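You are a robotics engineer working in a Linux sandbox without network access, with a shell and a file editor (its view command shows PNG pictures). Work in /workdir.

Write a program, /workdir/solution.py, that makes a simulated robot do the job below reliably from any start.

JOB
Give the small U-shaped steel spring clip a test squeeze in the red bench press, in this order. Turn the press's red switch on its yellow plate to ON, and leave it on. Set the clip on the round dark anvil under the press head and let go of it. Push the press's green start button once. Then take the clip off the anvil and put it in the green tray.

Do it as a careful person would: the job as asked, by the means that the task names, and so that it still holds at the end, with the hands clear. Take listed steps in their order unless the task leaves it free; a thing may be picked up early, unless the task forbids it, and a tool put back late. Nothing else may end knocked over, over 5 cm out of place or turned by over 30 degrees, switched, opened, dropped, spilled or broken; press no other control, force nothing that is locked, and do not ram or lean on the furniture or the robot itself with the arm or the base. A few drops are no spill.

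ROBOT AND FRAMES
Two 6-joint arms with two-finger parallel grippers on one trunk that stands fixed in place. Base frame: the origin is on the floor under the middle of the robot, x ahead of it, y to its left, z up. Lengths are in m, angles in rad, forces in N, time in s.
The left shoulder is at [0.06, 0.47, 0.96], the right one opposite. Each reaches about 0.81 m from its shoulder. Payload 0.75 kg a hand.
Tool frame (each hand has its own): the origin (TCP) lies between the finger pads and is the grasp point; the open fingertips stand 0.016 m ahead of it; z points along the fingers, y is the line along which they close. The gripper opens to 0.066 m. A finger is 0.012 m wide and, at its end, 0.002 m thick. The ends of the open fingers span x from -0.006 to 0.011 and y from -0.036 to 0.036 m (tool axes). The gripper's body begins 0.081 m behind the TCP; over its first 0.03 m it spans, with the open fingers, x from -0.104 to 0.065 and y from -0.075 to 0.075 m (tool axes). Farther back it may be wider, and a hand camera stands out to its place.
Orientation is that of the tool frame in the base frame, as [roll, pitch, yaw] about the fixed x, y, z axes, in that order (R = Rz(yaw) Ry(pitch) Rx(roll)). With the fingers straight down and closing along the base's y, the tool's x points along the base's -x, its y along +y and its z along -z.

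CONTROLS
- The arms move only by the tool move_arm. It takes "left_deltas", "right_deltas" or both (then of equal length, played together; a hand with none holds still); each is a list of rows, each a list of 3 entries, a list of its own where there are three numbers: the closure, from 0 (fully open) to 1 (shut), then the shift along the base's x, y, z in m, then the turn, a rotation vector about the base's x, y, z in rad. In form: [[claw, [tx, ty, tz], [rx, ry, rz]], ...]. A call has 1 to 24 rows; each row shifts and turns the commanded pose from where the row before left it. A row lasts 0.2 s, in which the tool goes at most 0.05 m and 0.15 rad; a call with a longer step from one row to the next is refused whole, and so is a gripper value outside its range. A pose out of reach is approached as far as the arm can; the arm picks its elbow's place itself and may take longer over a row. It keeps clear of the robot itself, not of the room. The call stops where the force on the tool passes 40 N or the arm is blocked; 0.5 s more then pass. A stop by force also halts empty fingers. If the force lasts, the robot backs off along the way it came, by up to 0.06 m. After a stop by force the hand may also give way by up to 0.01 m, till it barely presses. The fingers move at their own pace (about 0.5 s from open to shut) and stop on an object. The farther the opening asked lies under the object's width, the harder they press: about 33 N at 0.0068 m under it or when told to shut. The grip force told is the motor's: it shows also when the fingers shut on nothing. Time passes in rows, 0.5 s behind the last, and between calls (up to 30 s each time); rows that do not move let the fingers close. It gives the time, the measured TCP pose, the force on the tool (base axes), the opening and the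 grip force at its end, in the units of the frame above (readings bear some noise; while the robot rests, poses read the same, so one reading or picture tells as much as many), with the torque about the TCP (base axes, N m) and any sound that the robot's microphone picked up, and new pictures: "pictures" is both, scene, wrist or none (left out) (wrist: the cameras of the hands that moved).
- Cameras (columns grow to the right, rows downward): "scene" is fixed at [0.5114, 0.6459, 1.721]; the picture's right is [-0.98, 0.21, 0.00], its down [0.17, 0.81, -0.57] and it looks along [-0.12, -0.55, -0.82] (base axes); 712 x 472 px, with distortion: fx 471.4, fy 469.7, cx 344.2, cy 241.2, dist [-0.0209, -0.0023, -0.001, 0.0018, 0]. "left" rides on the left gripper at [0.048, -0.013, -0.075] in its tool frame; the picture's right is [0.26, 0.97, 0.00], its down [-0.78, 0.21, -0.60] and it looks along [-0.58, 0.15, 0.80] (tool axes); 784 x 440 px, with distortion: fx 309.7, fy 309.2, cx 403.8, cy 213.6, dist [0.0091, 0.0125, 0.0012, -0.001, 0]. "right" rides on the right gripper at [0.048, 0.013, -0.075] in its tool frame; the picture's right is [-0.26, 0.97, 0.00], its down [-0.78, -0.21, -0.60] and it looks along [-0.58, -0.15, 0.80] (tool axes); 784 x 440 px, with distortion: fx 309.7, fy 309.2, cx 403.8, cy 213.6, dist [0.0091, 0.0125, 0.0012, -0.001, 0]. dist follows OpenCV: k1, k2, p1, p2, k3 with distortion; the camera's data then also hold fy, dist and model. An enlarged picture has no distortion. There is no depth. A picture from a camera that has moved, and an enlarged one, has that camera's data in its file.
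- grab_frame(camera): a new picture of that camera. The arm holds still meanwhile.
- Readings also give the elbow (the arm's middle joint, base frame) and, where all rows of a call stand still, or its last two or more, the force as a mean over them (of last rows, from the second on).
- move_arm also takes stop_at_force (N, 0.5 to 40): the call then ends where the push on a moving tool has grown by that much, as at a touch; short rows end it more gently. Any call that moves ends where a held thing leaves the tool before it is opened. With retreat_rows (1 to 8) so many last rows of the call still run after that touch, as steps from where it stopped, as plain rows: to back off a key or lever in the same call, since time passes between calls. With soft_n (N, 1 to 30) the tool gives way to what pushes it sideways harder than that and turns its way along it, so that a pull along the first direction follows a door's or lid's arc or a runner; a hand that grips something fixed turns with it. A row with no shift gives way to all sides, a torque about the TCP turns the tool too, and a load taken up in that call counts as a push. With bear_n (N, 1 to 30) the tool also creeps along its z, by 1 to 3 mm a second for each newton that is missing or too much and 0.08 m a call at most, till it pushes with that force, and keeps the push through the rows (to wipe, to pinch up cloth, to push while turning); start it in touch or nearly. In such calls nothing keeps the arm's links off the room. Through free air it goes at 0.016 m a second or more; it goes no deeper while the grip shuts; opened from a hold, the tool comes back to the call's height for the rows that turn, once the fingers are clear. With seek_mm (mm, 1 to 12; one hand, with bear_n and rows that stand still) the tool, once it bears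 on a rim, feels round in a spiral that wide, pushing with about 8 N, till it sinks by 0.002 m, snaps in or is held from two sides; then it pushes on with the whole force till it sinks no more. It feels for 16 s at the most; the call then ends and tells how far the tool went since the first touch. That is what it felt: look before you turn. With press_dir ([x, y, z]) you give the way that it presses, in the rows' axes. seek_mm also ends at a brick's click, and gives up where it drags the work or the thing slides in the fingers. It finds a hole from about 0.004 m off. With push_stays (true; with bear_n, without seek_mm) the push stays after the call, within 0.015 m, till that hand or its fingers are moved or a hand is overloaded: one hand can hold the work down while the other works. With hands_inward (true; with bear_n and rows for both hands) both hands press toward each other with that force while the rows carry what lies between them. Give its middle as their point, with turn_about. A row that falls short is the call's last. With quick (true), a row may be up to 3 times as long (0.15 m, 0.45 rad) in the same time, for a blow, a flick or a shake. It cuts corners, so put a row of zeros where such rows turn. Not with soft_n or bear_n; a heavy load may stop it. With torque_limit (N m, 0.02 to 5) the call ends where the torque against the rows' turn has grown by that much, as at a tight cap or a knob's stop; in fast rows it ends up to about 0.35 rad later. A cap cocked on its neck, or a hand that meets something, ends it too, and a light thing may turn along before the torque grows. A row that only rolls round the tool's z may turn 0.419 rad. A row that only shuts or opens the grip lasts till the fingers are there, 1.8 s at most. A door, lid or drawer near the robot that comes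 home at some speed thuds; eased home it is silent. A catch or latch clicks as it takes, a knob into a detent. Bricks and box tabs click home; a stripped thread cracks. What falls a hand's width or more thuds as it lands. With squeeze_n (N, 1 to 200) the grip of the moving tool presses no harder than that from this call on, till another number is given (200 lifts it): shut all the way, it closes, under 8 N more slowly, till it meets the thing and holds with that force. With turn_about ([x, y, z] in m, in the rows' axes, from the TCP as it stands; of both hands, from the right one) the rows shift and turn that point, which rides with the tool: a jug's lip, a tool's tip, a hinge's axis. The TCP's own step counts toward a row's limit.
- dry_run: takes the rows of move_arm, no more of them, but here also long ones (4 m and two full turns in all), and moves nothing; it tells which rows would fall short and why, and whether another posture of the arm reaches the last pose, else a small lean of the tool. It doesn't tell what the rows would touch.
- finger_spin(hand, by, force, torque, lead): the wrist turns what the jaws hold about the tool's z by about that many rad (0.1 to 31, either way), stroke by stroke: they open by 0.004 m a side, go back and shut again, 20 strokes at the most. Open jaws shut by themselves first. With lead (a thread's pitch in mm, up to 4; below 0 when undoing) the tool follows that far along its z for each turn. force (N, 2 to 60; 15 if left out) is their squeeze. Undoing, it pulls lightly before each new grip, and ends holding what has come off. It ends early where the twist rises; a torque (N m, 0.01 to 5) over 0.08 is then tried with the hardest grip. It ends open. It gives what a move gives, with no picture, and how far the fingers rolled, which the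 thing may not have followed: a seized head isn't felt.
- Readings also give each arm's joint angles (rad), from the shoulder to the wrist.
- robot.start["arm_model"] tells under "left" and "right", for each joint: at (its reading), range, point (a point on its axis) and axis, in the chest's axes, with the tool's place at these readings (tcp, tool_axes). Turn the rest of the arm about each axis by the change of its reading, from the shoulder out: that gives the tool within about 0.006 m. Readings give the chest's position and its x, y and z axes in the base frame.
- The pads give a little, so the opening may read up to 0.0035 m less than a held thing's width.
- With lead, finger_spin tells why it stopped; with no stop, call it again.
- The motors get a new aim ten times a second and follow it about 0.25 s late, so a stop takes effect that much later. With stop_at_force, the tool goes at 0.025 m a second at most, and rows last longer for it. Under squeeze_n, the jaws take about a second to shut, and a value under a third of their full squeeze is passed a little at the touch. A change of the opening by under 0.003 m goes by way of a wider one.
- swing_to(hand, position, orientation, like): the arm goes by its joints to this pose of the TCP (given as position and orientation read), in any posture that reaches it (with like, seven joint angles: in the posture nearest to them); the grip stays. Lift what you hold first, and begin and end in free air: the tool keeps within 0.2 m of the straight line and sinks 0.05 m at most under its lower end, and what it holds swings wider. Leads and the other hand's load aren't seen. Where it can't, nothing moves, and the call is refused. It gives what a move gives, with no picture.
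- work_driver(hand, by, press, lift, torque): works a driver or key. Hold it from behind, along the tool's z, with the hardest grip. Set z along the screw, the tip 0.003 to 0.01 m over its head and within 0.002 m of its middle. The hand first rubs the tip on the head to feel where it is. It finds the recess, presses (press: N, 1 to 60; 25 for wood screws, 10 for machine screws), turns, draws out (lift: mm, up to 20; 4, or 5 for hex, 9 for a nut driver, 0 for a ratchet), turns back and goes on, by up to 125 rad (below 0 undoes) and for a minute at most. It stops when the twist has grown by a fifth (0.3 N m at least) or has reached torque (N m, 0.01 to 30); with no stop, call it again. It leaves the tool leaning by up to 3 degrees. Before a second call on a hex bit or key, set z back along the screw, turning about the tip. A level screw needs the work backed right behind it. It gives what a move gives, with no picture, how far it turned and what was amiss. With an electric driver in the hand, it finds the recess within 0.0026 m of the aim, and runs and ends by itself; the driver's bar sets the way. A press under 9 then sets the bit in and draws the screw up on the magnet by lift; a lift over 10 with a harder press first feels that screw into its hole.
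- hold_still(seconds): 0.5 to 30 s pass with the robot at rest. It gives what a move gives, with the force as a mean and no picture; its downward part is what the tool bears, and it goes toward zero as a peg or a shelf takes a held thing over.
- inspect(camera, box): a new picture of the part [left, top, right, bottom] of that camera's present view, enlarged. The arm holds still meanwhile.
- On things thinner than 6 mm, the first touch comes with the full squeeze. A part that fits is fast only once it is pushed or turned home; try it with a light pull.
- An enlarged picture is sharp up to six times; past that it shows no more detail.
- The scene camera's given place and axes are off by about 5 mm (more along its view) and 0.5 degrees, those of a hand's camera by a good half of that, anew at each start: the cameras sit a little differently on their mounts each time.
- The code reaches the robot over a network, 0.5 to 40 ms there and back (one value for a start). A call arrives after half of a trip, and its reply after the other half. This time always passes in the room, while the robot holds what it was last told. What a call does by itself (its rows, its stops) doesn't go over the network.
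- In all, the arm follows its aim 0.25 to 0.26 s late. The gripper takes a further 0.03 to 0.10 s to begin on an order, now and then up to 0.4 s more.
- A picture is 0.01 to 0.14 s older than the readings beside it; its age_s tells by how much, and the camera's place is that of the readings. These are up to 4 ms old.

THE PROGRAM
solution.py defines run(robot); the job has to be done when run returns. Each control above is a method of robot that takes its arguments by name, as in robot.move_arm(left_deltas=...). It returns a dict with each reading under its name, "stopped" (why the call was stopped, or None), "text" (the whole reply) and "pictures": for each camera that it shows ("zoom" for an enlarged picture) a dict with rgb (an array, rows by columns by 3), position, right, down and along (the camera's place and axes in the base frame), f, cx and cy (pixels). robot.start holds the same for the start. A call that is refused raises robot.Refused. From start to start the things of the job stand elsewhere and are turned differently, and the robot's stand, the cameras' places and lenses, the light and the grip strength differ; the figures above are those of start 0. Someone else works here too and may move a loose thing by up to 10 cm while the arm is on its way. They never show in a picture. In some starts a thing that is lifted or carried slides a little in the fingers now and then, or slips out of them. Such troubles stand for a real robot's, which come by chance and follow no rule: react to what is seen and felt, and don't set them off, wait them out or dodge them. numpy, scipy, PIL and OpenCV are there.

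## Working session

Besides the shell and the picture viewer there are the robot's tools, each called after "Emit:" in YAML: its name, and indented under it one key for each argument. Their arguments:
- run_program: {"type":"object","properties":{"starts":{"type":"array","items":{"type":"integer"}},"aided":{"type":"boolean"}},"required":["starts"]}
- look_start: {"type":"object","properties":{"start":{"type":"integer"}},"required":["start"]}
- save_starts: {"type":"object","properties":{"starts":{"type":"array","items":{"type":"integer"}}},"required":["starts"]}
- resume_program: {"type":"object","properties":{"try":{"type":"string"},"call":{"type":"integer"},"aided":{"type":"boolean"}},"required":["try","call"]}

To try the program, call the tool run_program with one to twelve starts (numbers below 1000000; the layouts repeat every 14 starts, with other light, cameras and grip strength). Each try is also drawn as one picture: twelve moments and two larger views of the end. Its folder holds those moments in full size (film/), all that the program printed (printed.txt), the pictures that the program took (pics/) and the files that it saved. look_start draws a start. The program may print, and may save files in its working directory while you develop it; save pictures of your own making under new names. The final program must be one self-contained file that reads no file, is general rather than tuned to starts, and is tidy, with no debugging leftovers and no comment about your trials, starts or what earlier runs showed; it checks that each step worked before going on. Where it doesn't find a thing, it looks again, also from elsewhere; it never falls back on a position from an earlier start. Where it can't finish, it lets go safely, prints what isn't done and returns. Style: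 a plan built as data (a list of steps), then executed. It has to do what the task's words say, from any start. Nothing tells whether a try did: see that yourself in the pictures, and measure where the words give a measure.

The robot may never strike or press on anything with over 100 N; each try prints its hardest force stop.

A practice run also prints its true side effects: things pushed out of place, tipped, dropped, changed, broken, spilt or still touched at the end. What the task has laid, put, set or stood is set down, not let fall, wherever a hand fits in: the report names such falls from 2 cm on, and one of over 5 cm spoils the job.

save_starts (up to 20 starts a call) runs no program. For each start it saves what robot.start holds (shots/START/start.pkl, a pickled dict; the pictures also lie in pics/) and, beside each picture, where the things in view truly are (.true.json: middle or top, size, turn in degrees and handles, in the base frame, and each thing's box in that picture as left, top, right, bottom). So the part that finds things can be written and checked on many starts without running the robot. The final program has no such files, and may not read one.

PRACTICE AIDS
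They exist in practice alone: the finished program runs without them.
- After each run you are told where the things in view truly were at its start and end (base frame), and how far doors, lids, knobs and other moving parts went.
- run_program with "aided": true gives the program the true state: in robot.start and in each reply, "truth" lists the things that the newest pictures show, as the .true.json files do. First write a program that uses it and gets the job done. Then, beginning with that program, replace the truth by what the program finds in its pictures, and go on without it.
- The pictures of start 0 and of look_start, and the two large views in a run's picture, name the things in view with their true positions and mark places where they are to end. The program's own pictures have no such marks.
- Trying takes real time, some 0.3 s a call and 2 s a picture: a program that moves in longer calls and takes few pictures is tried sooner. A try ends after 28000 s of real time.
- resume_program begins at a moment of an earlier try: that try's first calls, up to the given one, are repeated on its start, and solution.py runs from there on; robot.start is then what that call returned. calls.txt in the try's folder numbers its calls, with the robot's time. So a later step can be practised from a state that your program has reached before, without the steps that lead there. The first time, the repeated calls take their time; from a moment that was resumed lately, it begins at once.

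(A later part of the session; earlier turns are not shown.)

```bash
cd /workdir; cat parts/6_job.py
```

```text
# ---------------------------------------------------------------- the job

ATTEMPTS = 8
# The way of the shut fingers, from the bar's middle, as they push its upper end over from OFF to ON.
SWITCH_SWEEP = np.array([(0, 34, 9.5), (0, 23, 12.5), (0, 18, 16), (0, 12, 19.5), (0, 4, 22), (0, -3, 22.5),
                         (0, -8, 22.5), (0, -12, 22.5), (0, -16, 21)]) / 1000


class Job:
    """The steps. Each looks at how things stand, so it can be made again after trouble."""

    def __init__(self, robot):
        self.robot, self.cell = robot, Cell(robot)
        self.sighted = set()                    # sides of the arms whose errors have been measured
        self.active = None                      # the arm at work
        self.set_down = False                   # whether the clip last left the fingers on purpose
        self.started, self.idle_gap = False, 1  # whether the button has been pushed; the gap under the resting ram
        self.troubled, self.undone = False, []  # whether the last attempt failed; what has been given up

    # Moving about and looking

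    def park(self, arm, heading=0.0):
        goal = pose(position=arm.shoulder + (0.18, 0, 0.21)) @ pointing(heading, deg(90))
        move, spin = difference(arm.tool, goal)
        if norm(move) > 0.06 or norm(spin) > 0.3:
            travel(self.cell, arm, goal, 0.03)

    def engage(self, arm):
        """Clear the other arm away, and measure this one's errors before it goes near anything."""
        for other in self.cell.arms:
            if other is not arm:
                self.park(other)
        self.active = arm
        if arm.side not in self.sighted:
            front = apply(self.cell.frame("press"), [(-0.05, 0, 0)])[0]
            if not any(self.cell.sight_press(view) for view in self.look_round(arm, front, 0.2, deg(60), 3)):
                raise Trouble(f"the {arm.side} hand's camera does not find the press")
            self.sighted.add(arm.side)

    def look_round(self, arm, target, distance, dip, count):
        """Pictures of a point from several sides."""
        tools, cost = viewpoints(self.cell, arm, target, distance, dip)
        eyes = (tools @ inv(arm.lens))[:, :3, 3]
        for _ in range(count):
            if np.isfinite(cost).any():
                best = np.argmin(cost)
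                travel(self.cell, arm, tools[best], 0.02)
                yield self.cell.hand_view(arm)
                cost[norm(eyes - eyes[best], axis=1) < 0.1] = np.inf

    def look_at_press(self, arm):
        view = self.cell.hand_view(arm)
        if not self.cell.sight_press(view):
            raise Trouble("the press is not seen where it should be")
        return view

    def look_at_clip(self, arm):
        view = self.cell.hand_view(arm)
        self.cell.sight_press(view.without([CLIP_BOX], self.cell.placer(view, "clip")(self.cell.belief), 4))
        if not self.cell.spot_clip(view, self.cell.spot("clip"), 0.024, 0.2):
            raise Trouble("the clip is not where it should be")

    def overviews(self):
        """Pictures of the whole bench: from the fixed camera, then from those on the hands."""
        yield self.cell.scene_view()
        for arm, heading in itertools.product(self.cell.arms, deg([-50, 0, 50])):
            self.park(arm, heading)
            yield self.cell.hand_view(arm)

    def look_by_hand(self, spot):
        """A picture of a spot from whichever hand gets there best, each time from another side."""
        arm = min(self.cell.arms, key=lambda a: viewpoints(self.cell, a, spot, 0.2, deg(70))[1].min())
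        self.engage(arm)
        for view in self.look_round(arm, spot, 0.2, deg(70), 1):
            self.cell.sight_press(view)
            arm.sore.append(arm.joints)
            return view
        return self.cell.scene_view()

    def search(self, view, spot):
        """Look for the clip in an enlarged part of a view, and make sure of it in a larger enlargement."""
        cell = self.cell
        for radius, reach, least in ((0.15, 0.125, 0.25), (0.05, 0.012, 0.4)):
            zoom = cell.enlarged(view, spot, radius)
            if zoom is None or not cell.spot_clip(zoom, spot, reach, least):
                cell.known.discard("clip")
                return False
            spot = cell.spot("clip")
        return True

    def locate_clip(self):
        """Look wherever the clip is most likely: with the fixed camera if that shows the place, else with a hand."""
        cell = self.cell
        spots = np.stack(grid(np.arange(-0.2, 0.25, 0.03), np.arange(-0.5, 0.9, 0.03), [BENCH]), -1)
        spots = apply(cell.frame("press"), spots)
        spots[:, Z] += cell.ground(spots)
        spots = spots[cell.gaps(spots + (0, 0, 0.015)) > 0.006]
        last = cell.foot if cell.belief["clip"].any() else (cell.spot("press") + cell.spot("tray")) / 2 - (0.1, 0, 0)
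        odds, unseen = 1 / (1 + (norm((spots - last)[:, :2], axis=1) / 0.12) ** 4), np.ones(len(spots))
        near = np.exp(-(cdist(spots, spots) / 0.12) ** 4)
        for _ in range(12):
            view = cell.scene_view()
            from_afar, by_hand = (near * odds * unseen * cell.in_sight(view, spots)).sum(1), (near * odds).sum(1)
            if from_afar.max() > 0.3 * by_hand.max():
                best = from_afar.argmax()
                unseen *= 1 - near[best] * cell.in_sight(view, spots)
            else:
                best = by_hand.argmax()
                view = self.look_by_hand(spots[best])
            if self.search(view, spots[best]):
                return
            odds *= 1 - near[best] * np.where(cell.in_sight(view, spots), 0.9, 0.3)
        raise Trouble("the clip is not to be seen")

    # Working the controls

    def line_up(self, strokes, surcharge, spare, what):
        """Go before the cheapest of some strokes (runs of poses in the press's frame); gives the arm and the stroke."""
        cell = self.cell
        strokes = np.concatenate([backed(strokes[:, :1]), strokes, backed(strokes[:, -1:])], 1)
        costs = [pose_costs(cell, arm, cell.frame("press") @ strokes, 0, spare) + 0.2 * (arm is not self.active)
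                 for arm in cell.arms]
        side, best = cheapest(costs + surcharge, what)
        self.engage(cell.arms[side])
        travel(cell, cell.arms[side], cell.frame("press") @ strokes[best, 0])
        return cell.arms[side], strokes[best]

    def push(self, arm, stroke):
        """Take the shut fingers through a stroke till the control is heard or holds them up, and draw back."""
        stroke, nudge = self.cell.frame("press") @ stroke, np.zeros(3)
        arm.sounds.clear()
        arm.grip(0)
        arm.glide(stroke[0], stroke[1])
        arm.settle(stroke[1], 0.0018)
        with suppress(Trouble):
            for tool in stroke[2:-1]:
                if not arm.sounds:
                    arm.follow(arm.solve(pose(position=nudge) @ tool), SLOW, touching=True)
                    nudge = np.clip(nudge + (0.6, 0, 0.4) * difference(arm.tool, tool)[0], -0.003, 0.003)
        arm.follow(arm.line(stroke[-1]), STEADY)
        arm.grip(OPEN)

    # Handling the clip

    def pick(self, arm, grip):
        cell = self.cell
        self.engage(arm)
        planned = cell.frame("clip")
        travel(cell, arm, backed(planned @ grip.tool))
        for distance in (0.03, None):
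            self.look_at_clip(arm)
            found = alike(cell.frame("clip"), planned)
            goal = found @ grip.tool
            runs = np.array([[goal, backed(goal, 0.03)]])
            if (norm(difference(planned, found)[1]) > 0.35
                    or np.isinf(pose_costs(cell, arm, runs, wide_for(grip.width), [CLIP_BOX], 0.006))):
                raise Trouble("the clip lies otherwise than was thought")
            if distance:
                arm.reach(backed(goal, distance), 0.005)
        if wide_for(grip.width) < OPEN:
            arm.grip(wide_for(grip.width))
        arm.reach(goal)
        seat = inv(goal) @ arm.tool
        arm.grip(0)
        cell.known.discard("clip")
        if not arm.grips(grip.width):
            arm.grip(wide_for(grip.width))
            raise Trouble("the fingers missed the clip")
        arm.held = inv(goal @ shift(seat[X, 3], 0, seat[Z, 3]) @ turn(Y, seat[X, Z])) @ cell.frame("clip")
        arm.width, self.set_down = grip.width, False
        arm.glide(backed(goal, 0), backed(goal))

    def put(self, arm, place, grip):
        """Set the held clip down at a place given in the press's frame."""
        cell = self.cell
        place = alike(place, place @ grip.tool @ arm.held)
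        spot = (cell.frame("press") @ place)[None, :3, 3]
        ground = cell.ground(spot)
        travel(cell, arm, backed(cell.frame("press") @ place @ inv(arm.held)))
        if ground == TRAY_FLOOR:
            cell.follow_tray()
        for distance in (0.025, 0):
            view = cell.hand_view(arm)
            cell.sight_held(arm, view)
            cell.sight_press(view.without([CLIP_BOX], view.tool @ arm.held, 4))
            if cell.ground(spot) != ground:
                raise Trouble("the tray has been moved")
            goal = setting_down(cell, arm, cell.frame("press") @ place)
            arm.reach(backed(goal, distance), 0.005 if distance else 0.0025)
        arm.follow(arm.line(shift(z=-0.003) @ goal), SLOW, touching=True)
        cell.expect_clip(cell.frame("press") @ place)
        arm.held, self.set_down = None, True
        arm.grip(wide_for(arm.width))
        arm.glide(backed(goal, 0.015), backed(goal))
        if arm.closure:
            arm.grip(OPEN)
        self.look_at_clip(arm)

    def bring(self, name, targets, surcharge, arrived):
        """Move the clip, in as many transfers as it takes, to one of some poses in a thing's frame."""
        cell = self.cell
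        for _ in range(6):
            cell.follow_tray()
            if not cell.holder and "clip" not in cell.known:
                self.locate_clip()
            if self.set_down and arrived(cell.local(name, [cell.spot("clip")])[0]):
                return
            arm, grip, place = next_transfer(cell, cell.frame(name) @ targets, surcharge)
            place = inv(cell.frame("press")) @ place
            if not cell.holder:
                self.pick(arm, grip)
            self.put(arm, place, grip)
        raise Trouble("the clip does not get there")

    # The steps

    def survey(self):
        cell = self.cell
        cell.find(cell.scene_view(), "press")
        for arm in cell.arms:
            self.park(arm)
        for view in self.overviews():
            cell.find(view, "press")
            if "press" in cell.known and cell.find(view, "tray"):
                return self.locate_clip()
        raise Trouble("the press and the tray are not both to be seen")

    def switch_on(self):
        def is_on(slack):
            angle = self.cell.switch_angle(self.look_at_press(arm))
            return angle is not None and angle > SWITCH_ON - slack
        heading, dip, roll = grid(deg([-20, -10, 0, 10]), deg([35, 45, 55]), [0, np.pi])
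        strokes = pose(position=SWITCH + SWITCH_SWEEP) @ (pointing(heading, dip, roll) @ tip_at(0.014))[:, None]
        surcharge = 4 * (heading - deg(-10)) ** 2 + 4 * (dip - deg(45)) ** 2
        arm, stroke = self.line_up(strokes, surcharge, [BAR, KNOB], "turn the switch")
        if is_on(deg(4)):
            return
        for again in (False, True):
            self.push(arm, stroke)
            if is_on(deg(8 if arm.sounds or again else 2)):
                return
        raise Trouble("the switch is not seen at ON")

    def load(self):
        targets = placements(np.zeros((1, 3)), [UPRIGHT])
        self.bring("press", targets, np.abs(targets[:, Y, X]),
                   lambda spot: self.cell.rest == UPRIGHT and norm(spot[:2]) < 0.007)

    def start_press(self):
        """A push that was heard, or that moved the ram, is never made again."""
        if self.started:
            return
        heading, dip = grid(deg([-10, 0, 10]), deg([20, 25, 30, 35]))
        touch = pose(position=BUTTON) @ pointing(heading, dip) @ tip_at(0)
        strokes = np.stack([shift(x=-0.01) @ touch, shift(x=0.007) @ touch], 1)
        arm, stroke = self.line_up(strokes, 10 * heading ** 2 + dip, [CAP, BEZEL, PRESS_BODY], "push the button")
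        self.idle_gap = self.cell.ram_gap(self.look_at_press(arm))
        try:
            self.push(arm, stroke)
        finally:
            self.started = bool(arm.sounds)
        if self.cell.ram_gap(self.look_at_press(arm)) < 0.5 * self.idle_gap:
            self.started = True
        elif self.started:
            self.undone.append("the squeeze (the button clicked, but the ram was not seen to come down)")
        else:
            raise Trouble("the press has not started")

    def await_ram(self):
        for seconds in (6, 3, 3, 8):
            self.robot.hold_still(seconds=seconds)
            if self.cell.ram_gap(self.look_at_press(self.active)) > 0.85 * self.idle_gap - 0.05:
                return
        raise Trouble("the ram has not risen")

    def unload(self):
        spots = np.stack(grid([-0.08, -0.04, 0, 0.04, 0.08], [-0.035, 0, 0.035], [TRAY_FLOOR]), -1)
        targets = placements(spots, [UPRIGHT])
        self.bring("tray", targets, 5 * norm(targets[:, :2, 3], axis=1),
                   lambda spot: (np.abs(spot) < TRAY_HALF - TRAY_WALL).all())

    def let_go(self):
        """Set down a clip that is still held: on a free spot if that can be done, else straight below."""
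        cell = self.cell
        if cell.holder:
            spots = inv(cell.frame("press")) @ placements(free_spots(cell), range(len(RESTS)))
            with suppress(Trouble):
                self.bring("press", spots, np.zeros(len(spots)), lambda spot: True)
        arm = cell.holder
        if arm:
            points = apply(arm.tool @ arm.held, CLIP_SKIN)
            with suppress(Trouble):
                arm.glide(shift(z=(cell.bench + cell.ground(points) - points[:, Z]).max()) @ arm.tool)
            arm.held = None
            arm.grip(wide_for(arm.width))
            self.recover()

    def clear_hands(self):
        for arm in self.cell.arms:
            self.park(arm)

    # Carrying the steps out

    def recover(self):
        """After trouble: see whether the clip is still held, and draw back out of a tight place."""
        cell, arm = self.cell, self.active
        if arm is None:
            return
        arm.sore.append(arm.joints)
        if arm.held is not None:
            place, arm.held = arm.tool @ arm.held, None
            with suppress(Trouble):
                arm.grip(0)
            if arm.grips(arm.width):
                arm.held = inv(arm.tool) @ place
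            else:
                cell.expect_clip(place)
        if clearance(cell, arm, arm.joints[None], arm.opening, held=arm.held) < 0.035:
            path = arm.line(backed(arm.tool))
            arm.follow(np.vstack([arm.joints, path[np.isfinite(path).all(1)]]), SLOW)
        if arm.held is None and arm.closure:
            arm.grip(OPEN)

    def carry_out(self, name, step):
        """Attempt a step till it works; tells whether it did."""
        for _ in range(ATTEMPTS):
            try:
                if self.troubled:
                    self.recover()
                self.troubled = False
                step(self)
                return True
            except Exception as trouble:
                self.troubled = True
                print(f"Trouble, trying to {name}: {trouble}.")
        return False


PLAN = [("find the press, the tray and the clip", Job.survey),
        ("turn the switch to ON", Job.switch_on),
        ("set the clip on the anvil", Job.load),
        ("push the start button", Job.start_press),
        ("wait for the ram to rise", Job.await_ram),
        ("put the clip in the tray", Job.unload)]
ENDING = [("let go of the clip", Job.let_go),           # these follow however far the plan got
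          ("clear the hands", Job.clear_hands)]


def run(robot):
    job = Job(robot)
    for number, (name, step) in enumerate(PLAN):
        if not job.carry_out(name, step):
            job.undone += [name for name, _ in PLAN[number:]]
            break
    job.undone += [name for name, step in ENDING if not job.carry_out(name, step)]
    print(f"Not done: {'; '.join(job.undone)}." if job.undone else "Done.")
```

Emit:
run_program:
  starts: [100,101,102,103,104,105]
  aided: false

```text
start 100: the program ran to its end; ended at 184 s after 120 calls; force stops 0; side effects: none; picture: runs/026_start100/film.png
truly, at the start (base frame, m): rivet press power switch middle [0.397, -0.055, 0.9], turned to 0.0 degrees (shut 0.0, open 90.0); u-shaped spacer middle [0.366, 0.217, 0.881], turned 48.0 degrees; rivet anvil top [0.51, -0.12, 0.96], turned -90.0 degrees; rivet press start button middle [0.403, -0.125, 0.893], slid to -0.0 (shut 0.0, open 0.004); kit tray top [0.608, 0.451, 0.864], turned 104.0 degrees; rivet snap middle [0.51, -0.12, 1.101], slid to 0.0 (shut 0.0, open 0.054)
truly, at the end (base frame, m): rivet press power switch middle [0.397, -0.055, 0.9], turned to 90.0 degrees (shut 0.0, open 90.0); u-shaped spacer middle [0.601, 0.45, 0.885], turned 0.0 degrees; rivet anvil top [0.51, -0.12, 0.96], turned -90.0 degrees; rivet press start button middle [0.403, -0.125, 0.893], slid to -0.0 (shut 0.0, open 0.004); kit tray top [0.608, 0.451, 0.864], turned 104.0 degrees; rivet snap middle [0.51, -0.12, 1.101], slid to 0.0 (shut 0.0, open 0.054)
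truly, parts that move: rivet press power switch turns from 0 (shut) to 90 (open) degrees: 0 at the start, 0 to 90 on the way, 90 at the end; rivet press start button slides from 0 (shut) to 4 (open) mm: -0 at the start, -0 to 4 on the way, -0 at the end; rivet snap slides from 0 (shut) to 54 (open) mm: 0 at the start, 0 to 52.3 on the way, 0 at the end; hinge leaves drawer slides from 0 (shut) to 368 (open) mm: 0 at the start, 0 to 0 on the way, 0 at the end; u bolts drawer slides from 0 (shut) to 368 (open) mm: 0 at the start, 0 to 0 on the way, 0 at the end
Done.

start 101: the program ran to its end; ended at 224 s after 119 calls; force stops 0; side effects: none; picture: runs/026_start101/film.png
truly, at the start (base frame, m): rivet press power switch middle [0.397, -0.005, 0.9], turned to 0.0 degrees (shut 0.0, open 90.0); u-shaped spacer middle [0.521, 0.214, 0.881], turned -163.0 degrees; rivet anvil top [0.51, -0.07, 0.96], turned -90.0 degrees; rivet press start button middle [0.403, -0.075, 0.893], slid to -0.0 (shut 0.0, open 0.004); kit tray top [0.725, 0.442, 0.864], turned -122.0 degrees; rivet snap middle [0.51, -0.07, 1.101], slid to 0.0 (shut 0.0, open 0.054)
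truly, at the end (base frame, m): rivet press power switch middle [0.397, -0.005, 0.9], turned to 90.0 degrees (shut 0.0, open 90.0); u-shaped spacer middle [0.704, 0.412, 0.885], turned 149.0 degrees; rivet anvil top [0.51, -0.07, 0.96], turned -90.0 degrees; rivet press start button middle [0.403, -0.075, 0.893], slid to -0.0 (shut 0.0, open 0.004); kit tray top [0.725, 0.442, 0.864], turned -122.0 degrees
truly, parts that move: rivet press power switch turns from 0 (shut) to 90 (open) degrees: 0 at the start, 0 to 90 on the way, 90 at the end; rivet press start button slides from 0 (shut) to 4 (open) mm: -0 at the start, -0 to 4 on the way, -0 at the end; rivet snap slides from 0 (shut) to 54 (open) mm: 0 at the start, 0 to 52.3 on the way, 0 at the end; hinge leaves drawer slides from 0 (shut) to 368 (open) mm: 0 at the start, 0 to 0 on the way, 0 at the end; u bolts drawer slides from 0 (shut) to 368 (open) mm: 0 at the start, 0 to 0 on the way, 0 at the end
Done.

start 102: the program ran to its end; ended at 281 s after 163 calls; force stops 0; side effects: none; picture: runs/026_start102/film.png
truly, at the start (base frame, m): rivet press power switch middle [0.297, -0.155, 0.9], turned to 0.0 degrees (shut 0.0, open 90.0); u-shaped spacer middle [0.384, 0.006, 0.881], turned 113.0 degrees; rivet anvil top [0.41, -0.22, 0.96], turned -90.0 degrees; rivet press start button middle [0.303, -0.225, 0.893], slid to -0.0 (shut 0.0, open 0.004); kit tray top [0.576, 0.252, 0.864], turned -167.0 degrees; rivet snap middle [0.41, -0.22, 1.101], slid to 0.0 (shut 0.0, open 0.054); oil dip pot middle [0.649, 0.6, 0.905], turned -90.0 degrees; kit tray middle [0.576, 0.252, 0.895], turned -167.0 degrees; paint rag middle [0.323, 0.822, 0.878]; hinge leaves drawer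 middle [0.388, -0.15, 0.701], slid to 0.0 (shut 0.0, open 0.368)
truly, at the end (base frame, m): rivet press power switch middle [0.297, -0.155, 0.9], turned to 90.0 degrees (shut 0.0, open 90.0); u-shaped spacer middle [0.576, 0.251, 0.885], turned -16.0 degrees; rivet anvil top [0.41, -0.22, 0.96], turned -90.0 degrees; rivet press start button middle [0.303, -0.225, 0.893], slid to -0.0 (shut 0.0, open 0.004); kit tray top [0.576, 0.252, 0.864], turned -167.0 degrees; rivet snap middle [0.41, -0.22, 1.101], slid to 0.0 (shut 0.0, open 0.054)
truly, parts that move: rivet press power switch turns from 0 (shut) to 90 (open) degrees: 0 at the start, 0 to 90 on the way, 90 at the end; rivet press start button slides from 0 (shut) to 4 (open) mm: -0 at the start, -0 to 4 on the way, -0 at the end; rivet snap slides from 0 (shut) to 54 (open) mm: 0 at the start, 0 to 52.3 on the way, 0 at the end; hinge leaves drawer slides from 0 (shut) to 368 (open) mm: 0 at the start, 0 to 0 on the way, 0 at the end; u bolts drawer slides from 0 (shut) to 368 (open) mm: 0 at the start, 0 to 0 on the way, 0 at the end
Trouble, trying to set the clip on the anvil: the left arm was stopped in row 10 (left hand): the held thing left the tool; the commanded pose is now the measured one.
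Done.

start 103: the program ran to its end; ended at 256 s after 138 calls; force stops 0; side effects: none; picture: runs/026_start103/film.png
truly, at the start (base frame, m): rivet press power switch middle [0.497, -0.155, 0.9], turned to 0.0 degrees (shut 0.0, open 90.0); u-shaped spacer middle [0.531, 0.148, 0.881], turned -107.0 degrees; rivet anvil top [0.61, -0.22, 0.96], turned -90.0 degrees; rivet press start button middle [0.503, -0.225, 0.893], slid to -0.0 (shut 0.0, open 0.004); kit tray top [0.77, 0.347, 0.864], turned -114.0 degrees; rivet snap middle [0.61, -0.22, 1.101], slid to 0.0 (shut 0.0, open 0.054)
truly, at the end (base frame, m): rivet press power switch middle [0.497, -0.155, 0.9], turned to 90.0 degrees (shut 0.0, open 90.0); u-shaped spacer middle [0.751, 0.316, 0.885], turned -23.0 degrees; rivet anvil top [0.61, -0.22, 0.96], turned -90.0 degrees; rivet press start button middle [0.503, -0.225, 0.893], slid to -0.0 (shut 0.0, open 0.004); kit tray top [0.77, 0.347, 0.864], turned -114.0 degrees
truly, parts that move: rivet press power switch turns from 0 (shut) to 90 (open) degrees: 0 at the start, 0 to 90 on the way, 90 at the end; rivet press start button slides from 0 (shut) to 4 (open) mm: -0 at the start, -0 to 4 on the way, -0 at the end; rivet snap slides from 0 (shut) to 54 (open) mm: 0 at the start, 0 to 52.3 on the way, 0 at the end; hinge leaves drawer slides from 0 (shut) to 368 (open) mm: 0 at the start, 0 to 0 on the way, 0 at the end; u bolts drawer slides from 0 (shut) to 368 (open) mm: 0 at the start, 0 to 0 on the way, 0 at the end
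Done.

start 104: the program ran to its end; ended at 230 s after 123 calls; force stops 0; side effects: none; picture: runs/026_start104/film.png
truly, at the start (base frame, m): rivet press power switch middle [0.397, -0.005, 0.9], turned to 0.0 degrees (shut 0.0, open 90.0); u-shaped spacer middle [0.358, 0.127, 0.881], turned 81.0 degrees; rivet anvil top [0.51, -0.07, 0.96], turned -90.0 degrees; rivet press start button middle [0.403, -0.075, 0.893], slid to -0.0 (shut 0.0, open 0.004); kit tray top [0.719, 0.298, 0.864], turned -138.0 degrees; rivet snap middle [0.51, -0.07, 1.101], slid to 0.0 (shut 0.0, open 0.054)
truly, at the end (base frame, m): rivet press power switch middle [0.397, -0.005, 0.9], turned to 90.0 degrees (shut 0.0, open 90.0); u-shaped spacer middle [0.691, 0.274, 0.885], turned -46.0 degrees; rivet anvil top [0.51, -0.07, 0.96], turned -90.0 degrees; rivet press start button middle [0.403, -0.075, 0.893], slid to -0.0 (shut 0.0, open 0.004); kit tray top [0.719, 0.298, 0.864], turned -138.0 degrees
truly, parts that move: rivet press power switch turns from 0 (shut) to 90 (open) degrees: 0 at the start, 0 to 90 on the way, 90 at the end; rivet press start button slides from 0 (shut) to 4 (open) mm: -0 at the start, -0 to 4 on the way, -0 at the end; rivet snap slides from 0 (shut) to 54 (open) mm: 0 at the start, 0 to 52.3 on the way, 0 at the end; hinge leaves drawer slides from 0 (shut) to 368 (open) mm: 0 at the start, 0 to 0 on the way, 0 at the end; u bolts drawer slides from 0 (shut) to 368 (open) mm: 0 at the start, 0 to 0 on the way, 0 at the end
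Done.

start 105: the program ran to its end; ended at 227 s after 140 calls; force stops 0; side effects: none; picture: runs/026_start105/film.png
truly, at the start (base frame, m): rivet press power switch middle [0.397, -0.155, 0.9], turned to 0.0 degrees (shut 0.0, open 90.0); u-shaped spacer middle [0.561, -0.056, 0.881], turned 70.0 degrees; rivet anvil top [0.51, -0.22, 0.96], turned -90.0 degrees; rivet press start button middle [0.403, -0.225, 0.893], slid to -0.0 (shut 0.0, open 0.004); kit tray top [0.631, 0.297, 0.864], turned 175.0 degrees; rivet snap middle [0.51, -0.22, 1.101], slid to 0.0 (shut 0.0, open 0.054)
truly, at the end (base frame, m): rivet press power switch middle [0.397, -0.155, 0.9], turned to 90.0 degrees (shut 0.0, open 90.0); u-shaped spacer middle [0.626, 0.301, 0.885], turned -5.0 degrees; rivet anvil top [0.51, -0.22, 0.96], turned -90.0 degrees; kit tray top [0.631, 0.297, 0.864], turned 175.0 degrees; rivet snap middle [0.51, -0.22, 1.101], slid to 0.0 (shut 0.0, open 0.054)
truly, parts that move: rivet press power switch turns from 0 (shut) to 90 (open) degrees: 0 at the start, 0 to 90 on the way, 90 at the end; rivet press start button slides from 0 (shut) to 4 (open) mm: -0 at the start, -0 to 4 on the way, -0 at the end; rivet snap slides from 0 (shut) to 54 (open) mm: 0 at the start, 0 to 52.3 on the way, 0 at the end; hinge leaves drawer slides from 0 (shut) to 368 (open) mm: 0 at the start, 0 to 0 on the way, 0 at the end; u bolts drawer slides from 0 (shut) to 368 (open) mm: 0 at the start, 0 to 0 on the way, 0 at the end
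Done.
```

View /workdir/runs/026_start102/film.png

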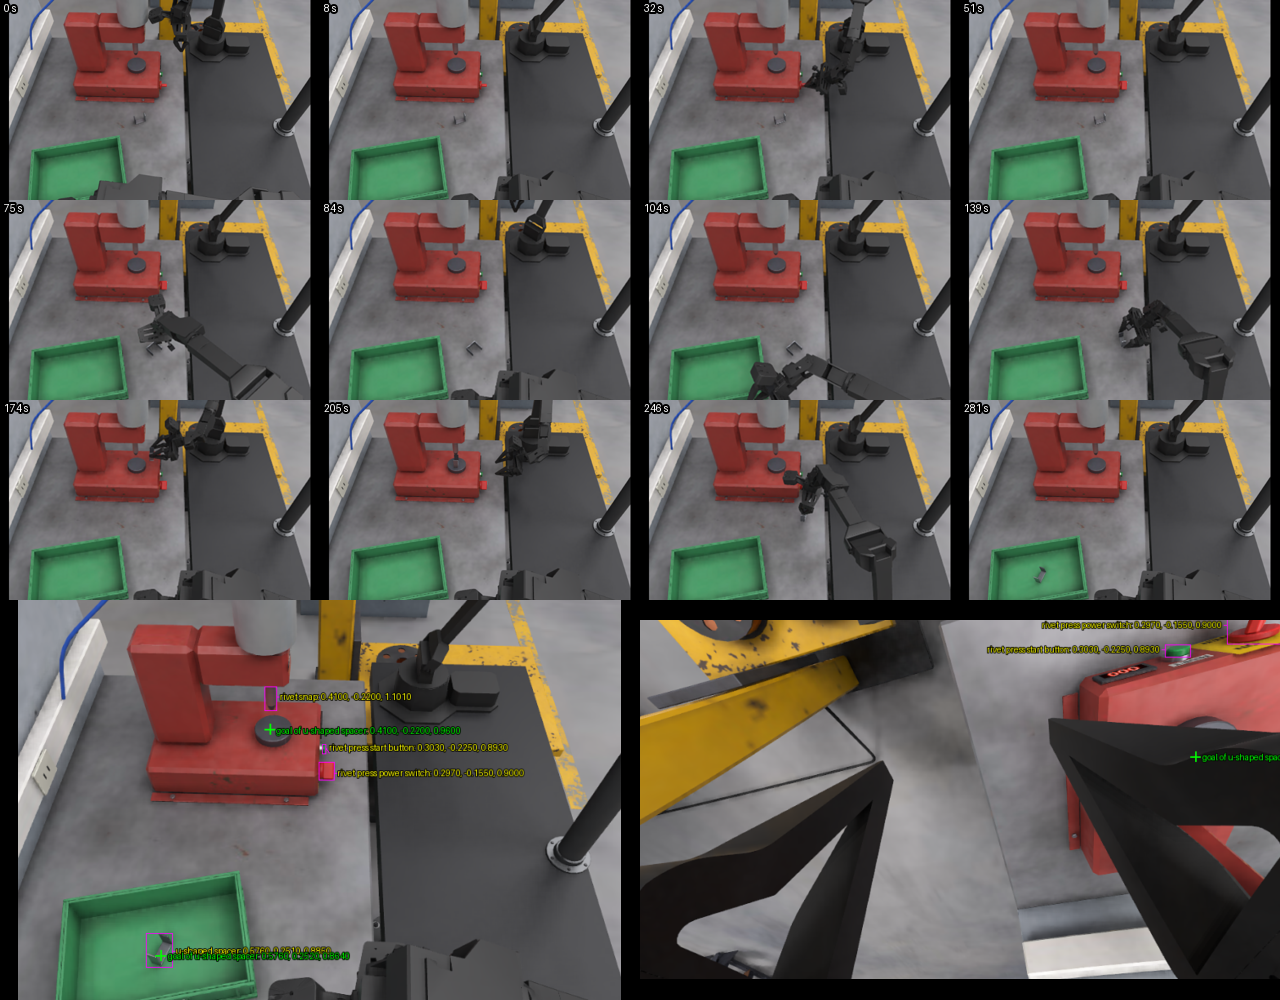

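```bash
cd /workdir; ls runs/026_start102 runs/026_start102/film; sed -n 1,200p runs/026_start102/calls.txt | cut -c1-150 | sed -n 30,110p
```

```text
runs/026_start102:
calls.txt
film
film.png
pics
printed.txt
solution.py

runs/026_start102/film:
00_0s.png
01_8s.png
02_32s.png
03_51s.png
04_75s.png
05_84s.png
06_104s.png
07_139s.png
08_174s.png
09_205s.png
10_246s.png
11_281s.png
30 37.8 s grab_frame
31 38.1 s grab_frame
32 40.4 s move_arm
33 45.3 s move_arm
34 50.0 s move_arm
35 51.0 s move_arm
36 56.1 s move_arm
37 56.1 s grab_frame
38 59.2 s move_arm
39 59.2 s grab_frame
40 62.5 s move_arm
41 63.5 s move_arm
42 63.5 s grab_frame
43 66.7 s move_arm
44 67.4 s move_arm
45 69.0 s move_arm
46 72.0 s move_arm
47 74.8 s move_arm
48 75.7 s move_arm
49 77.0 s move_arm
50 77.0 s grab_frame
51 77.2 s grab_frame
52 77.4 s inspect
53 78.7 s grab_frame
54 82.2 s move_arm
55 84.5 s move_arm
56 86.6 s move_arm
57 88.7 s move_arm
58 88.7 s grab_frame
59 89.0 s inspect
60 91.7 s inspect
61 96.3 s move_arm
62 98.4 s move_arm
63 100.4 s move_arm
64 103.8 s move_arm
65 106.9 s move_arm
66 108.0 s move_arm
67 108.0 s grab_frame
68 112.4 s move_arm
69 112.4 s grab_frame
70 115.5 s move_arm
71 117.2 s move_arm
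72 120.7 s move_arm
73 126.6 s move_arm
74 131.7 s move_arm
75 132.8 s move_arm
76 132.8 s grab_frame
77 135.5 s move_arm
78 135.5 s grab_frame
79 137.3 s move_arm
80 138.2 s move_arm
81 139.3 s move_arm
82 142.3 s move_arm
83 142.3 s grab_frame
84 143.5 s grab_frame
85 147.3 s move_arm
86 150.6 s move_arm
87 152.8 s move_arm
88 157.8 s move_arm
89 159.3 s move_arm
90 159.3 s grab_frame
91 162.3 s move_arm
92 162.3 s grab_frame
93 165.0 s move_arm
94 166.6 s move_arm
95 169.6 s move_arm
96 173.9 s move_arm
97 174.8 s move_arm
98 174.8 s grab_frame
99 177.4 s move_arm
100 177.4 s grab_frame
101 179.3 s move_arm
102 180.2 s move_arm
103 181.4 s move_arm
104 184.3 s move_arm
105 184.3 s grab_frame
106 185.7 s grab_frame
107 187.0 s move_arm
108 188.3 s move_arm
109 188.4 s grab_frame
110 190.0 s move_arm
```

```bash
cd /workdir; cat parts/1_shapes.py parts/2_arm.py
```

```text
"""Test-squeeze a U-shaped spring clip in a bench press, then put it in the tray.

The press, the tray and the clip are found by fitting their shapes to camera pictures.
The same fits tell how far each arm's true joint angles lie from their readings.
Grips and paths are chosen against a model of the cell, and each step is checked.
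"""
import copy
import itertools
from collections import namedtuple
from contextlib import suppress

import cv2
import numpy as np
from numpy.linalg import inv, norm
from scipy.sparse import csr_matrix
from scipy.sparse.csgraph import dijkstra
from scipy.spatial import ConvexHull
from scipy.spatial.distance import cdist
from scipy.spatial.transform import Rotation

cv2.setNumThreads(1)


class Trouble(Exception):
    """An attempt did not work; it may be made again."""


# ---------------------------------------------------------------- poses and solids

X, Y, Z = range(3)
deg = np.radians


def pose(rotation=np.eye(3), position=(0, 0, 0)):
    """Homogeneous transform; both arguments may be stacks."""
    rotation, position = np.asarray(rotation), np.asarray(position)
    out = np.zeros(np.broadcast_shapes(rotation.shape[:-2], position.shape[:-1]) + (4, 4))
    out[..., :3, :3], out[..., :3, 3], out[..., 3, 3] = rotation, position, 1
    return out


def shift(x=0.0, y=0.0, z=0.0):
    return pose(position=np.stack(np.broadcast_arrays(x, y, z), -1))


def turn(axis, angle):
    i, j = (axis + 1) % 3, (axis + 2) % 3
    out = np.zeros(np.shape(angle) + (4, 4))
    out[..., axis, axis] = out[..., 3, 3] = 1
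    out[..., i, i] = out[..., j, j] = np.cos(angle)
    out[..., j, i], out[..., i, j] = np.sin(angle), -np.sin(angle)
    return out


def twist(v):
    """Transform from a shift and a rotation vector."""
    v = np.array(v, float)
    return pose(Rotation.from_rotvec(v[..., 3:]).as_matrix(), v[..., :3])


def difference(a, b):
    """Shift and rotation vector, in base axes, that lead from pose a to pose b."""
    rotation = b[..., :3, :3] @ np.swapaxes(a[..., :3, :3], -1, -2)
    return b[..., :3, 3] - a[..., :3, 3], Rotation.from_matrix(rotation).as_rotvec()


def pointing(heading, dip, roll=0.0):
    """Tool orientation with the fingers on a heading, dipped below the level."""
    return turn(Z, heading) @ turn(Y, np.pi / 2 + np.asarray(dip)) @ turn(Z, roll)


def apply(transform, points):
    return np.asarray(points) @ np.swapaxes(transform[..., :3, :3], -1, -2) + transform[..., None, :3, 3]


def unit(v):
    return v / (norm(v, axis=-1, keepdims=True) + 1e-12)


def grid(*axes):
    """All combinations of the values given, as one flat array for each axis."""
    return [a.ravel() for a in np.meshgrid(*axes, indexing="ij")]


def box(low, high, bevel=0.0):
    middle, half = np.add(low, high) / 2, np.abs(np.subtract(high, low)) / 2
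    signs = np.array(list(itertools.product((-1, 1), repeat=3)))
    if not bevel:
        return middle + signs * half
    return np.vstack([middle + signs * (half - bevel * (1 - e)) for e in np.eye(3)])


def lathe(origin, axis, *rings, sides=24):
    """Points of a round body, from (height, radius) rings about an axis."""
    a = np.arange(sides) * 2 * np.pi / sides
    return origin + np.vstack([np.roll(np.c_[np.full(sides, h), r * np.cos(a), r * np.sin(a)], axis, 1)
                               for h, r in rings])


def prism(corners, y0, y1):
    return np.array([(x, y, z) for x, z in corners for y in (y0, y1)])


def beads(edges, gap):
    """Points along line segments, and the number of the segment that each lies on."""
    counts = np.ceil(norm(edges[:, 1] - edges[:, 0], axis=1) / gap).astype(int)
    index = np.repeat(np.arange(len(edges)), counts)
    t = ((np.cumsum(counts)[index] - np.arange(len(index)) - 0.5) / counts[index])[:, None]
    return edges[index, 0] * (1 - t) + edges[index, 1] * t, index


GREY, RED, YELLOW, GREEN, UNSURE = range(5)
CHROMA = np.array([(0, 0), (1, 0.05), (0.3, 1.2), (-0.9, 0.6), (0, 0)])     # red - green, green - blue


class Solid:
    """A convex body of one colour."""

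    def __init__(self, points, colour=GREY):
        self.points, self.colour = np.asarray(points, float), colour
        hull = ConvexHull(self.points)
        eq = hull.equations
        self.planes = eq[np.unique(eq.round(6) + 0.0, axis=0, return_index=True)[1]]
        creases = np.array([(i, j, *(set(hull.simplices[i]) & set(hull.simplices[j])))
                            for i, others in enumerate(hull.neighbors) for j in others
                            if i < j and eq[i, :3] @ eq[j, :3] < 0.9999])
        self.faces, self.edges = eq[creases[:, :2]], self.points[creases[:, 2:]]
        self.low, self.high = self.points.min(0), self.points.max(0)
        self.middle = (self.low + self.high) / 2
        self.radius = norm(self.points - self.middle, axis=1).max()


def box_distance(solids, points):
    """Signed distance to the bounding box of some solids."""
    low, high = np.min([s.low for s in solids], 0).tolist(), np.max([s.high for s in solids], 0).tolist()
    x, y, z = (np.maximum(low[i] - points[..., i], points[..., i] - high[i]) for i in (X, Y, Z))
    outside = np.sqrt(np.maximum(x, 0) ** 2 + np.maximum(y, 0) ** 2 + np.maximum(z, 0) ** 2)
    return outside + np.minimum(np.maximum(np.maximum(x, y), z), 0)


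def first_hit(solids, eye, rays):
    """For each ray: how many ray lengths away it first meets a solid, and which (-1: none)."""
    depth, index = np.full(len(rays), np.inf), np.full(len(rays), -1)
    directions = np.ascontiguousarray(unit(rays).T)
    for i, solid in enumerate(solids):
        to_middle, outside = solid.middle - eye, solid.planes @ (*eye, 1) + 1e-12
        near = np.flatnonzero(np.einsum("k,kn", to_middle, directions) ** 2 > to_middle @ to_middle - solid.radius ** 2)
        closing = np.einsum("pk,kn->pn", -solid.planes[:, :3] / outside[:, None], directions[:, near])
        enter, leave = closing[outside > 0].min(0, initial=1e9), closing[outside <= 0].max(0, initial=1e-9)
        hit = (enter > leave) & (enter * depth[near] > 1)       # these are inverse distances
        depth[near[hit]], index[near[hit]] = 1 / enter[hit], i
    return depth / norm(rays, axis=1), index


# ---------------------------------------------------------------- shapes of the things

# The press's frame lies on the middle of the anvil's top, with x from its front to its column.
BENCH, DECK, ANVIL_RADIUS = -0.1, -0.02, 0.04
SWITCH = np.array([-0.132, 0.065, -0.06])       # middle of the bar's front
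SWITCH_ON = deg(45)                             # the bar's angle from upright, clockwise
BUTTON = np.array([-0.112, -0.005, -0.067])     # middle of its face
COUNTER = np.array([-0.104, -0.07, -0.058])
PRESS_BODY = Solid(box((-0.1005, -0.11, BENCH), (0.26, 0.11, -0.0195), 0.0085), RED)
PRESS_FRAME = [
    PRESS_BODY,
    Solid(box((-0.079, -0.132, BENCH), (0.261, 0.132, -0.097)), RED),                       # foot
    Solid(box((0.13, -0.04, DECK), (0.251, 0.04, 0.231), 0.01), RED),                       # column
    Solid(box((-0.04, -0.04, 0.14), (0.14, 0.04, 0.231), 0.01), RED),                       # head
    Solid(lathe(0, Z, (0.231, 0.055), (0.37, 0.055))),                                      # cylinder
    Solid(lathe(0, Z, (DECK, 0.0397), (-0.001, 0.0397), (0, 0.0387), sides=40)),            # anvil
    Solid(box((-0.1014, 0.0253, -0.099), (-0.0995, 0.1047, -0.021)), YELLOW),               # plate
    Solid(box(COUNTER - (0, 0.031, 0.0145), COUNTER + (0.004, 0.031, 0.0145)))]
RAM = Solid(lathe(0, Z, (0.0558, 0.005), (0.0688, 0.011), (0.14, 0.011), sides=16))
KNOB = Solid(lathe(SWITCH, X, (0.0235, 0.018), (0.0306, 0.018)), RED)
BAR = Solid(lathe(SWITCH, X, (0, 0.0185), (0.0235, 0.0185)), UNSURE)                        # all it sweeps
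CAP = Solid(lathe(BUTTON, X, (0, 0.0096), (0.001, 0.0106), (0.008, 0.0106), sides=16), GREEN)
BEZEL = Solid(lathe(BUTTON, X, (0.008, 0.0125), (0.012, 0.0125), sides=16))
PRESS = PRESS_FRAME + [RAM, KNOB, BAR, CAP, BEZEL]

# The tray's frame lies under the middle of its floor.
TRAY_HALF, TRAY_WALL, TRAY_FLOOR = np.array([0.155, 0.105, 0.07]), 0.011, 0.004
TRAY = [Solid(box((-0.151, -0.101, 0), (0.151, 0.101, 0.065)), GREEN),
        Solid(box((-0.155, -0.105, 0.062), TRAY_HALF), GREEN),                              # rim
        Solid(box((-0.155, -0.105, 0), (0.155, 0.105, 0.006)), GREEN)]                      # foot
TRAY_WALLS = [Solid(box(TRAY_HALF * (s, s, 0), (s * TRAY_HALF[0] - s * dx, s * TRAY_HALF[1] - s * dy, TRAY_HALF[2])))
              for s in (1, -1) for dx, dy in ((TRAY_WALL, 2 * TRAY_HALF[1]), (2 * TRAY_HALF[0], TRAY_WALL))]

# The clip's frame lies in its middle, with y from the short leg to the long one and z toward its open end.
CLIP_HALF, SHEET, SHORT_LEG_TOP = np.array([0.009, 0.0218, 0.021]), 0.0025, 0.015
CLIP_BOX = Solid(box(-CLIP_HALF, CLIP_HALF), UNSURE)
CLIP_SHEETS = np.array([(-CLIP_HALF, CLIP_HALF * (1, 1, -1) + (0, 0, SHEET)),
                        (-CLIP_HALF, (CLIP_HALF[X], SHEET - CLIP_HALF[Y], SHORT_LEG_TOP)),
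                        (CLIP_HALF * (-1, 1, -1) - (0, SHEET, 0), CLIP_HALF)])


def clip_edges():
    a, b, c = CLIP_HALF
    side = [(b - SHEET, SHEET - c), (b - SHEET, c), (b, c), (b, -c)]
    profile = side + [(-y, min(z, SHORT_LEG_TOP)) for y, z in side[::-1]]
    rims = [((x, *p), (x, *q)) for x in (a, -a) for p, q in zip(profile, np.roll(profile, 1, 0))]
    return np.array(rims + [((a, *p), (-a, *p)) for p in profile])


CLIP_EDGES = clip_edges()
CLIP_STEEL = np.vstack([(box(*sheet) + sheet.mean(0)) / 2 for sheet in CLIP_SHEETS])    # points well inside it

# The ways the clip can lie: on its base, on either edge, on either leg, on the ends of its legs.
UPRIGHT, ON_EDGES = 0, (1, 2)
RESTS = np.array([shift(z=-apply(lie, CLIP_EDGES[:, 0])[:, Z].min()) @ lie for lie in (
    np.eye(4), turn(Y, deg(90)), turn(Y, deg(-90)), turn(X, deg(90)), turn(X, deg(-90)), turn(X, deg(172)))])

# The hand, in its tool frame. A finger is given as it lies when the grip is shut.
OPEN = 0.066
FINGERTIP = np.array([0.003, 0, 0.0167])
FINGER_END = np.vstack([prism([(-0.002, 0.0167), (0.008, 0.0167)], 0, 0.0018),
                        prism([(-0.0165, -0.025)], 0.004, 0.016), prism([(0.0165, -0.025)], 0.004, 0.02)])
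FINGER = np.vstack([FINGER_END[:4], box((-0.027, 0.005, -0.04), (0.03, 0.025, -0.053)),
                    box((-0.018, 0.01, -0.08), (0.018, 0.03, -0.081))])
HAND_PARTS = [box((-0.022, -0.076, -0.081), (0.022, 0.076, -0.108)),
              prism([(0.04, -0.08), (0.055, -0.07), (0.065, -0.083), (0.049, -0.093)], -0.024, 0.024),
              prism([(-0.106, -0.099), (-0.116, -0.122), (-0.073, -0.14), (-0.059, -0.118)], -0.025, 0.025),
              box((-0.07, -0.015, -0.113), (0.035, 0.015, -0.14))]


def skin(parts):
    """Points on the corners and along the edges of convex parts."""
    return np.vstack([np.vstack([p, beads(Solid(p).edges, 0.016)[0]]) for p in parts])


HAND_SKIN, FINGER_SKIN, CLIP_SKIN = skin(HAND_PARTS), skin([FINGER]), beads(CLIP_EDGES, 0.02)[0]


def both_fingers(finger, opening):
    return [(finger + (0, opening / 2, 0)) * (1, side, 1) for side in (1, -1)]


# ---------------------------------------------------------------- the arms

JOINTS = [0, 1, 3, 4, 5, 6]                     # the third of the seven is fixed
PLAY = deg([0.15, 0.3, 0.7, 0.2, 0.2, 0.15])    # about how far friction lets a joint trail its command
PLAY_BY_REACH = deg([0, 2.1, 0, 0, 0, 0])       # and how much more for each metre that the wrist is held out
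NEARLY = deg([0.1, 0.12, 0.15, 0.3, 0.25, 0.4])
ROW_SHIFT, ROW_TURN, MAX_ROWS = 0.048, 0.14, 24
FAST, STEADY, SLOW = 0.04, 0.025, 0.008         # metres a row


class Arm:
    """Kinematics of one arm, and moves that make up for its joints' friction.

    Joint angles are the true ones: the readings plus the errors in the belief."""

    def __init__(self, robot, side, belief):
        self.robot, self.side, self.belief = robot, side, belief
        model = robot.start["arm_model"][side]
        points = np.add(model["point"], robot.start["chest position"])
        self.shoulder, self.sense = points[1], np.sign(model["axis"][0][2])
        upper = points[3] - points[1]
        self.upper, self.fore = norm(upper), norm(points[5] - points[3])
        self.hand = norm(np.subtract(model["tcp"], model["point"][5]))
        yaw = self.sense * model["at"][0]
        self.lean = np.arctan2(upper @ (np.cos(yaw), np.sin(yaw), 0), upper[2]) - model["at"][1]
        self.low, self.high = np.array(model["range"])[JOINTS].T
        self.note(robot.start)
        self.command = self.reading                 # the joint angles last asked for
        self.droop = np.zeros(6)                    # where a joint would rest, seen from its command
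        self.stickiness = np.ones(6)                # each joint's play, as a multiple of the usual
        self.closure = 0.0
        self.held, self.width = None, 0.0           # pose of the clip in the tool frame, and its width there
        self.sore = []                              # postures in which there was trouble
        self.lens = inv(View(robot.start["pictures"][side]).told) @ self.forward(self.reading)
        self.lens_error, self.finger_pictures = np.eye(4), []
        self.last_look = None                       # joint angles at the last picture
        self.sounds = []

    def note(self, reply):
        side = self.side
        rotation = Rotation.from_euler("xyz", reply[side + "_orientation"]).as_matrix()
        self.reading = self.solve(pose(rotation, reply[side + "_position"]))
        told = np.array(reply[side + "_joint angles"])[JOINTS]
        if not np.abs(self.reading - told).max() < 0.02:
            self.reading = told
        self.opening = reply[side + "_gripper_width"]

    @property
    def joints(self):
        return self.reading + self.belief[self.side]

    @property
    def tool(self):
        return self.forward(self.joints)

    def links(self, q):
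        """Elbow and wrist points."""
        yaw = self.sense * q[..., 0]

        def link(pitch):
            return np.stack([np.sin(pitch) * np.cos(yaw), np.sin(pitch) * np.sin(yaw), np.cos(pitch)], -1)
        elbow = self.shoulder + self.upper * link(q[..., 1] + self.lean)
        return elbow, elbow + self.fore * link(q[..., 1] + q[..., 2])

    def forward(self, q):
        s = self.sense
        return (pose(position=self.links(q)[1]) @ turn(Z, s * q[..., 0]) @ turn(Y, q[..., 1] + q[..., 2])
                @ turn(Z, s * q[..., 3]) @ turn(Y, q[..., 4]) @ turn(Z, s * q[..., 5]) @ shift(z=self.hand))

    def solve(self, tool):
        """Joint angles with the elbow up and the wrist bent forward; NaN where out of reach."""
        wrist = tool[..., :3, 3] - self.hand * tool[..., :3, 2] - self.shoulder
        yaw, span = np.arctan2(wrist[..., 1], wrist[..., 0]), norm(wrist, axis=-1)
        with np.errstate(invalid="ignore"):
            bend = np.arccos((span ** 2 - self.upper ** 2 - self.fore ** 2) / (2 * self.upper * self.fore))
        pitch = np.arccos(wrist[..., 2] / span) - np.arctan2(self.fore * np.sin(bend),
                                                             self.upper + self.fore * np.cos(bend))
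        rest = turn(Y, -pitch - bend) @ turn(Z, -yaw) @ tool
        return np.stack([self.sense * yaw, pitch - self.lean, bend + self.lean,
                         self.sense * np.arctan2(rest[..., 1, 2], rest[..., 0, 2]),
                         np.arccos(np.clip(rest[..., 2, 2], -1, 1)),
                         self.sense * np.arctan2(rest[..., 2, 1], -rest[..., 2, 0])], -1)

    def strain(self, q):
        """Cost of a posture: it grows near joint limits, a straight elbow and a straight wrist."""
        room = np.stack([np.minimum(q - self.low, self.high - q).min(-1) - 0.13,
                         q[..., 2] - self.lean - 0.38, q[..., 4] - 0.22, 1.75 - np.abs(q[..., 0])], -1)
        cost = (np.maximum(1 - room / (0.3, 0.4, 0.55, 0.1), 0) ** 2 * (1, 2.5, 3, 1)).sum(-1)
        cost = cost + sum(np.exp(-((q - sore) ** 2).sum(-1) / 0.1) for sore in self.sore)
        return np.where((room > 0).all(-1), cost, np.inf)

    def line(self, goal, start=None):
        """Postures that take the tool straight to a pose."""
        start = self.tool if start is None else start
        move, spin = difference(start, goal)
        t = np.linspace(0, 1, int(max(norm(move) / 0.01, norm(spin) / 0.05)) + 2)[1:, None]
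        rotations = Rotation.from_rotvec(t * spin).as_matrix() @ start[:3, :3]
        return self.solve(pose(rotations, start[:3, 3] + t * move))

    def paced(self, path, pace):
        """A path of postures cut into rows, easing in and out."""
        path = np.vstack([np.linspace(a, b, 12, endpoint=False) for a, b in zip(path, path[1:])] + [path[-1]])
        tools = self.forward(path)
        move, spin = difference(tools[:-1], tools[1:])
        effort = np.maximum(norm(move, axis=1), np.abs(np.diff(path, axis=0)).max(1) * 0.25) / pace
        rows = np.r_[0, np.cumsum(np.maximum(effort, norm(spin, axis=1) * 0.3 / pace) + 1e-9)]
        t = np.linspace(0, 1, int(rows[-1] * 1.2) + 2)[1:]
        t = t - 0.1 * np.sin(2 * np.pi * t) / np.pi
        return np.stack([np.interp(t * rows[-1], rows, column) for column in path.T], -1)

    def usual_play(self, q):
        return PLAY + PLAY_BY_REACH * norm((self.links(q)[1] - self.shoulder)[:2])

    def follow(self, path, pace, touching=False):
        """Go through postures. Each joint is led by its play; play and droop are learnt in free air."""
        path = np.atleast_2d(path)
        if not np.isfinite(path).all():
            raise Trouble("a pose is out of reach")
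        aims = self.paced(np.vstack([self.joints, path]), pace) - self.belief[self.side]
        short, old_lag = np.abs(aims - self.reading).max() < 0.05, self.reading - self.command
        lead = old_lead = np.clip((self.droop - old_lag) / (self.stickiness * self.usual_play(self.reading)), -1, 1)
        commands = []
        for aim, step in zip(aims, np.diff(aims, axis=0, prepend=[self.reading])):
            usual = self.usual_play(aim)
            lead = np.clip(lead + step / (0.1 * usual), -1, 1)
            commands.append(aim - self.droop + lead * self.stickiness * usual)
        self.send(commands)
        if not touching:
            lag = self.reading - self.command
            felt = np.clip((old_lag - lag) / (lead - old_lead + 1e-9) / usual, 0.65, 1.4)
            self.stickiness = np.where(short & (np.abs(lead - old_lead) > 1.5), felt, self.stickiness)
            play = self.stickiness * usual
            droop = np.clip(self.droop, lag - play, lag + play)
            self.droop = np.clip(np.where(np.abs(lead) > 0.99, lag + lead * play, droop), -0.12, 0.12)
        if norm(difference(self.tool, self.forward(path[-1]))[0]) > 0.05:
            raise Trouble("the arm did not get there")

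    def send(self, commands):
        rows, last = [], self.command
        for command in commands:
            move, spin = difference(self.forward(last), self.forward(command))
            count = int(max(norm(move) / ROW_SHIFT, norm(spin) / ROW_TURN)) + 1
            rows += [[self.closure, (move / count).tolist(), (spin / count).tolist()]] * count
            last = command
        self.command = last
        for chunk in np.array_split(np.arange(len(rows)), -(-len(rows) // MAX_ROWS)):
            try:
                reply = self.robot.move_arm(**{self.side + "_deltas": [rows[i] for i in chunk]})
            except self.robot.Refused as refusal:
                self.command = self.reading - self.droop
                raise Trouble(f"a move was refused ({refusal})") from None
            self.note(reply)
            self.sounds += [reply["heard"]] if reply.get("heard") else []
            if reply["stopped"]:
                self.command, self.droop = self.reading, np.zeros(6)
                raise Trouble(f"the {self.side} arm was {reply['stopped']}")
            if self.held is not None and not self.grips(self.width):
                raise Trouble("the clip has slipped")

    def grips(self, width):
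        return -0.005 < self.opening - width < 0.004

    def settle(self, goal, tolerance):
        """Correct what is left between the tool and a pose; joints that are nearly there stay."""
        aim = self.solve(goal)
        for _ in range(4):
            move, spin = difference(self.tool, goal)
            if norm(move) < tolerance and norm(spin) < 10 * tolerance:
                break
            self.follow(np.where(np.abs(aim - self.joints) < NEARLY, self.joints, aim), SLOW)

    def reach(self, goal, tolerance=0.0025):
        self.follow(self.line(goal), SLOW)
        self.settle(goal, tolerance)

    def glide(self, *goals):
        """Go slowly along straight lines from pose to pose."""
        self.follow(np.vstack([self.line(goal, start) for goal, start in zip(goals, (None, *goals))]), SLOW)

    def grip(self, opening):
        self.closure = float(np.clip(1 - opening / OPEN, 0, 1))
        self.send([self.command] * 2)
```

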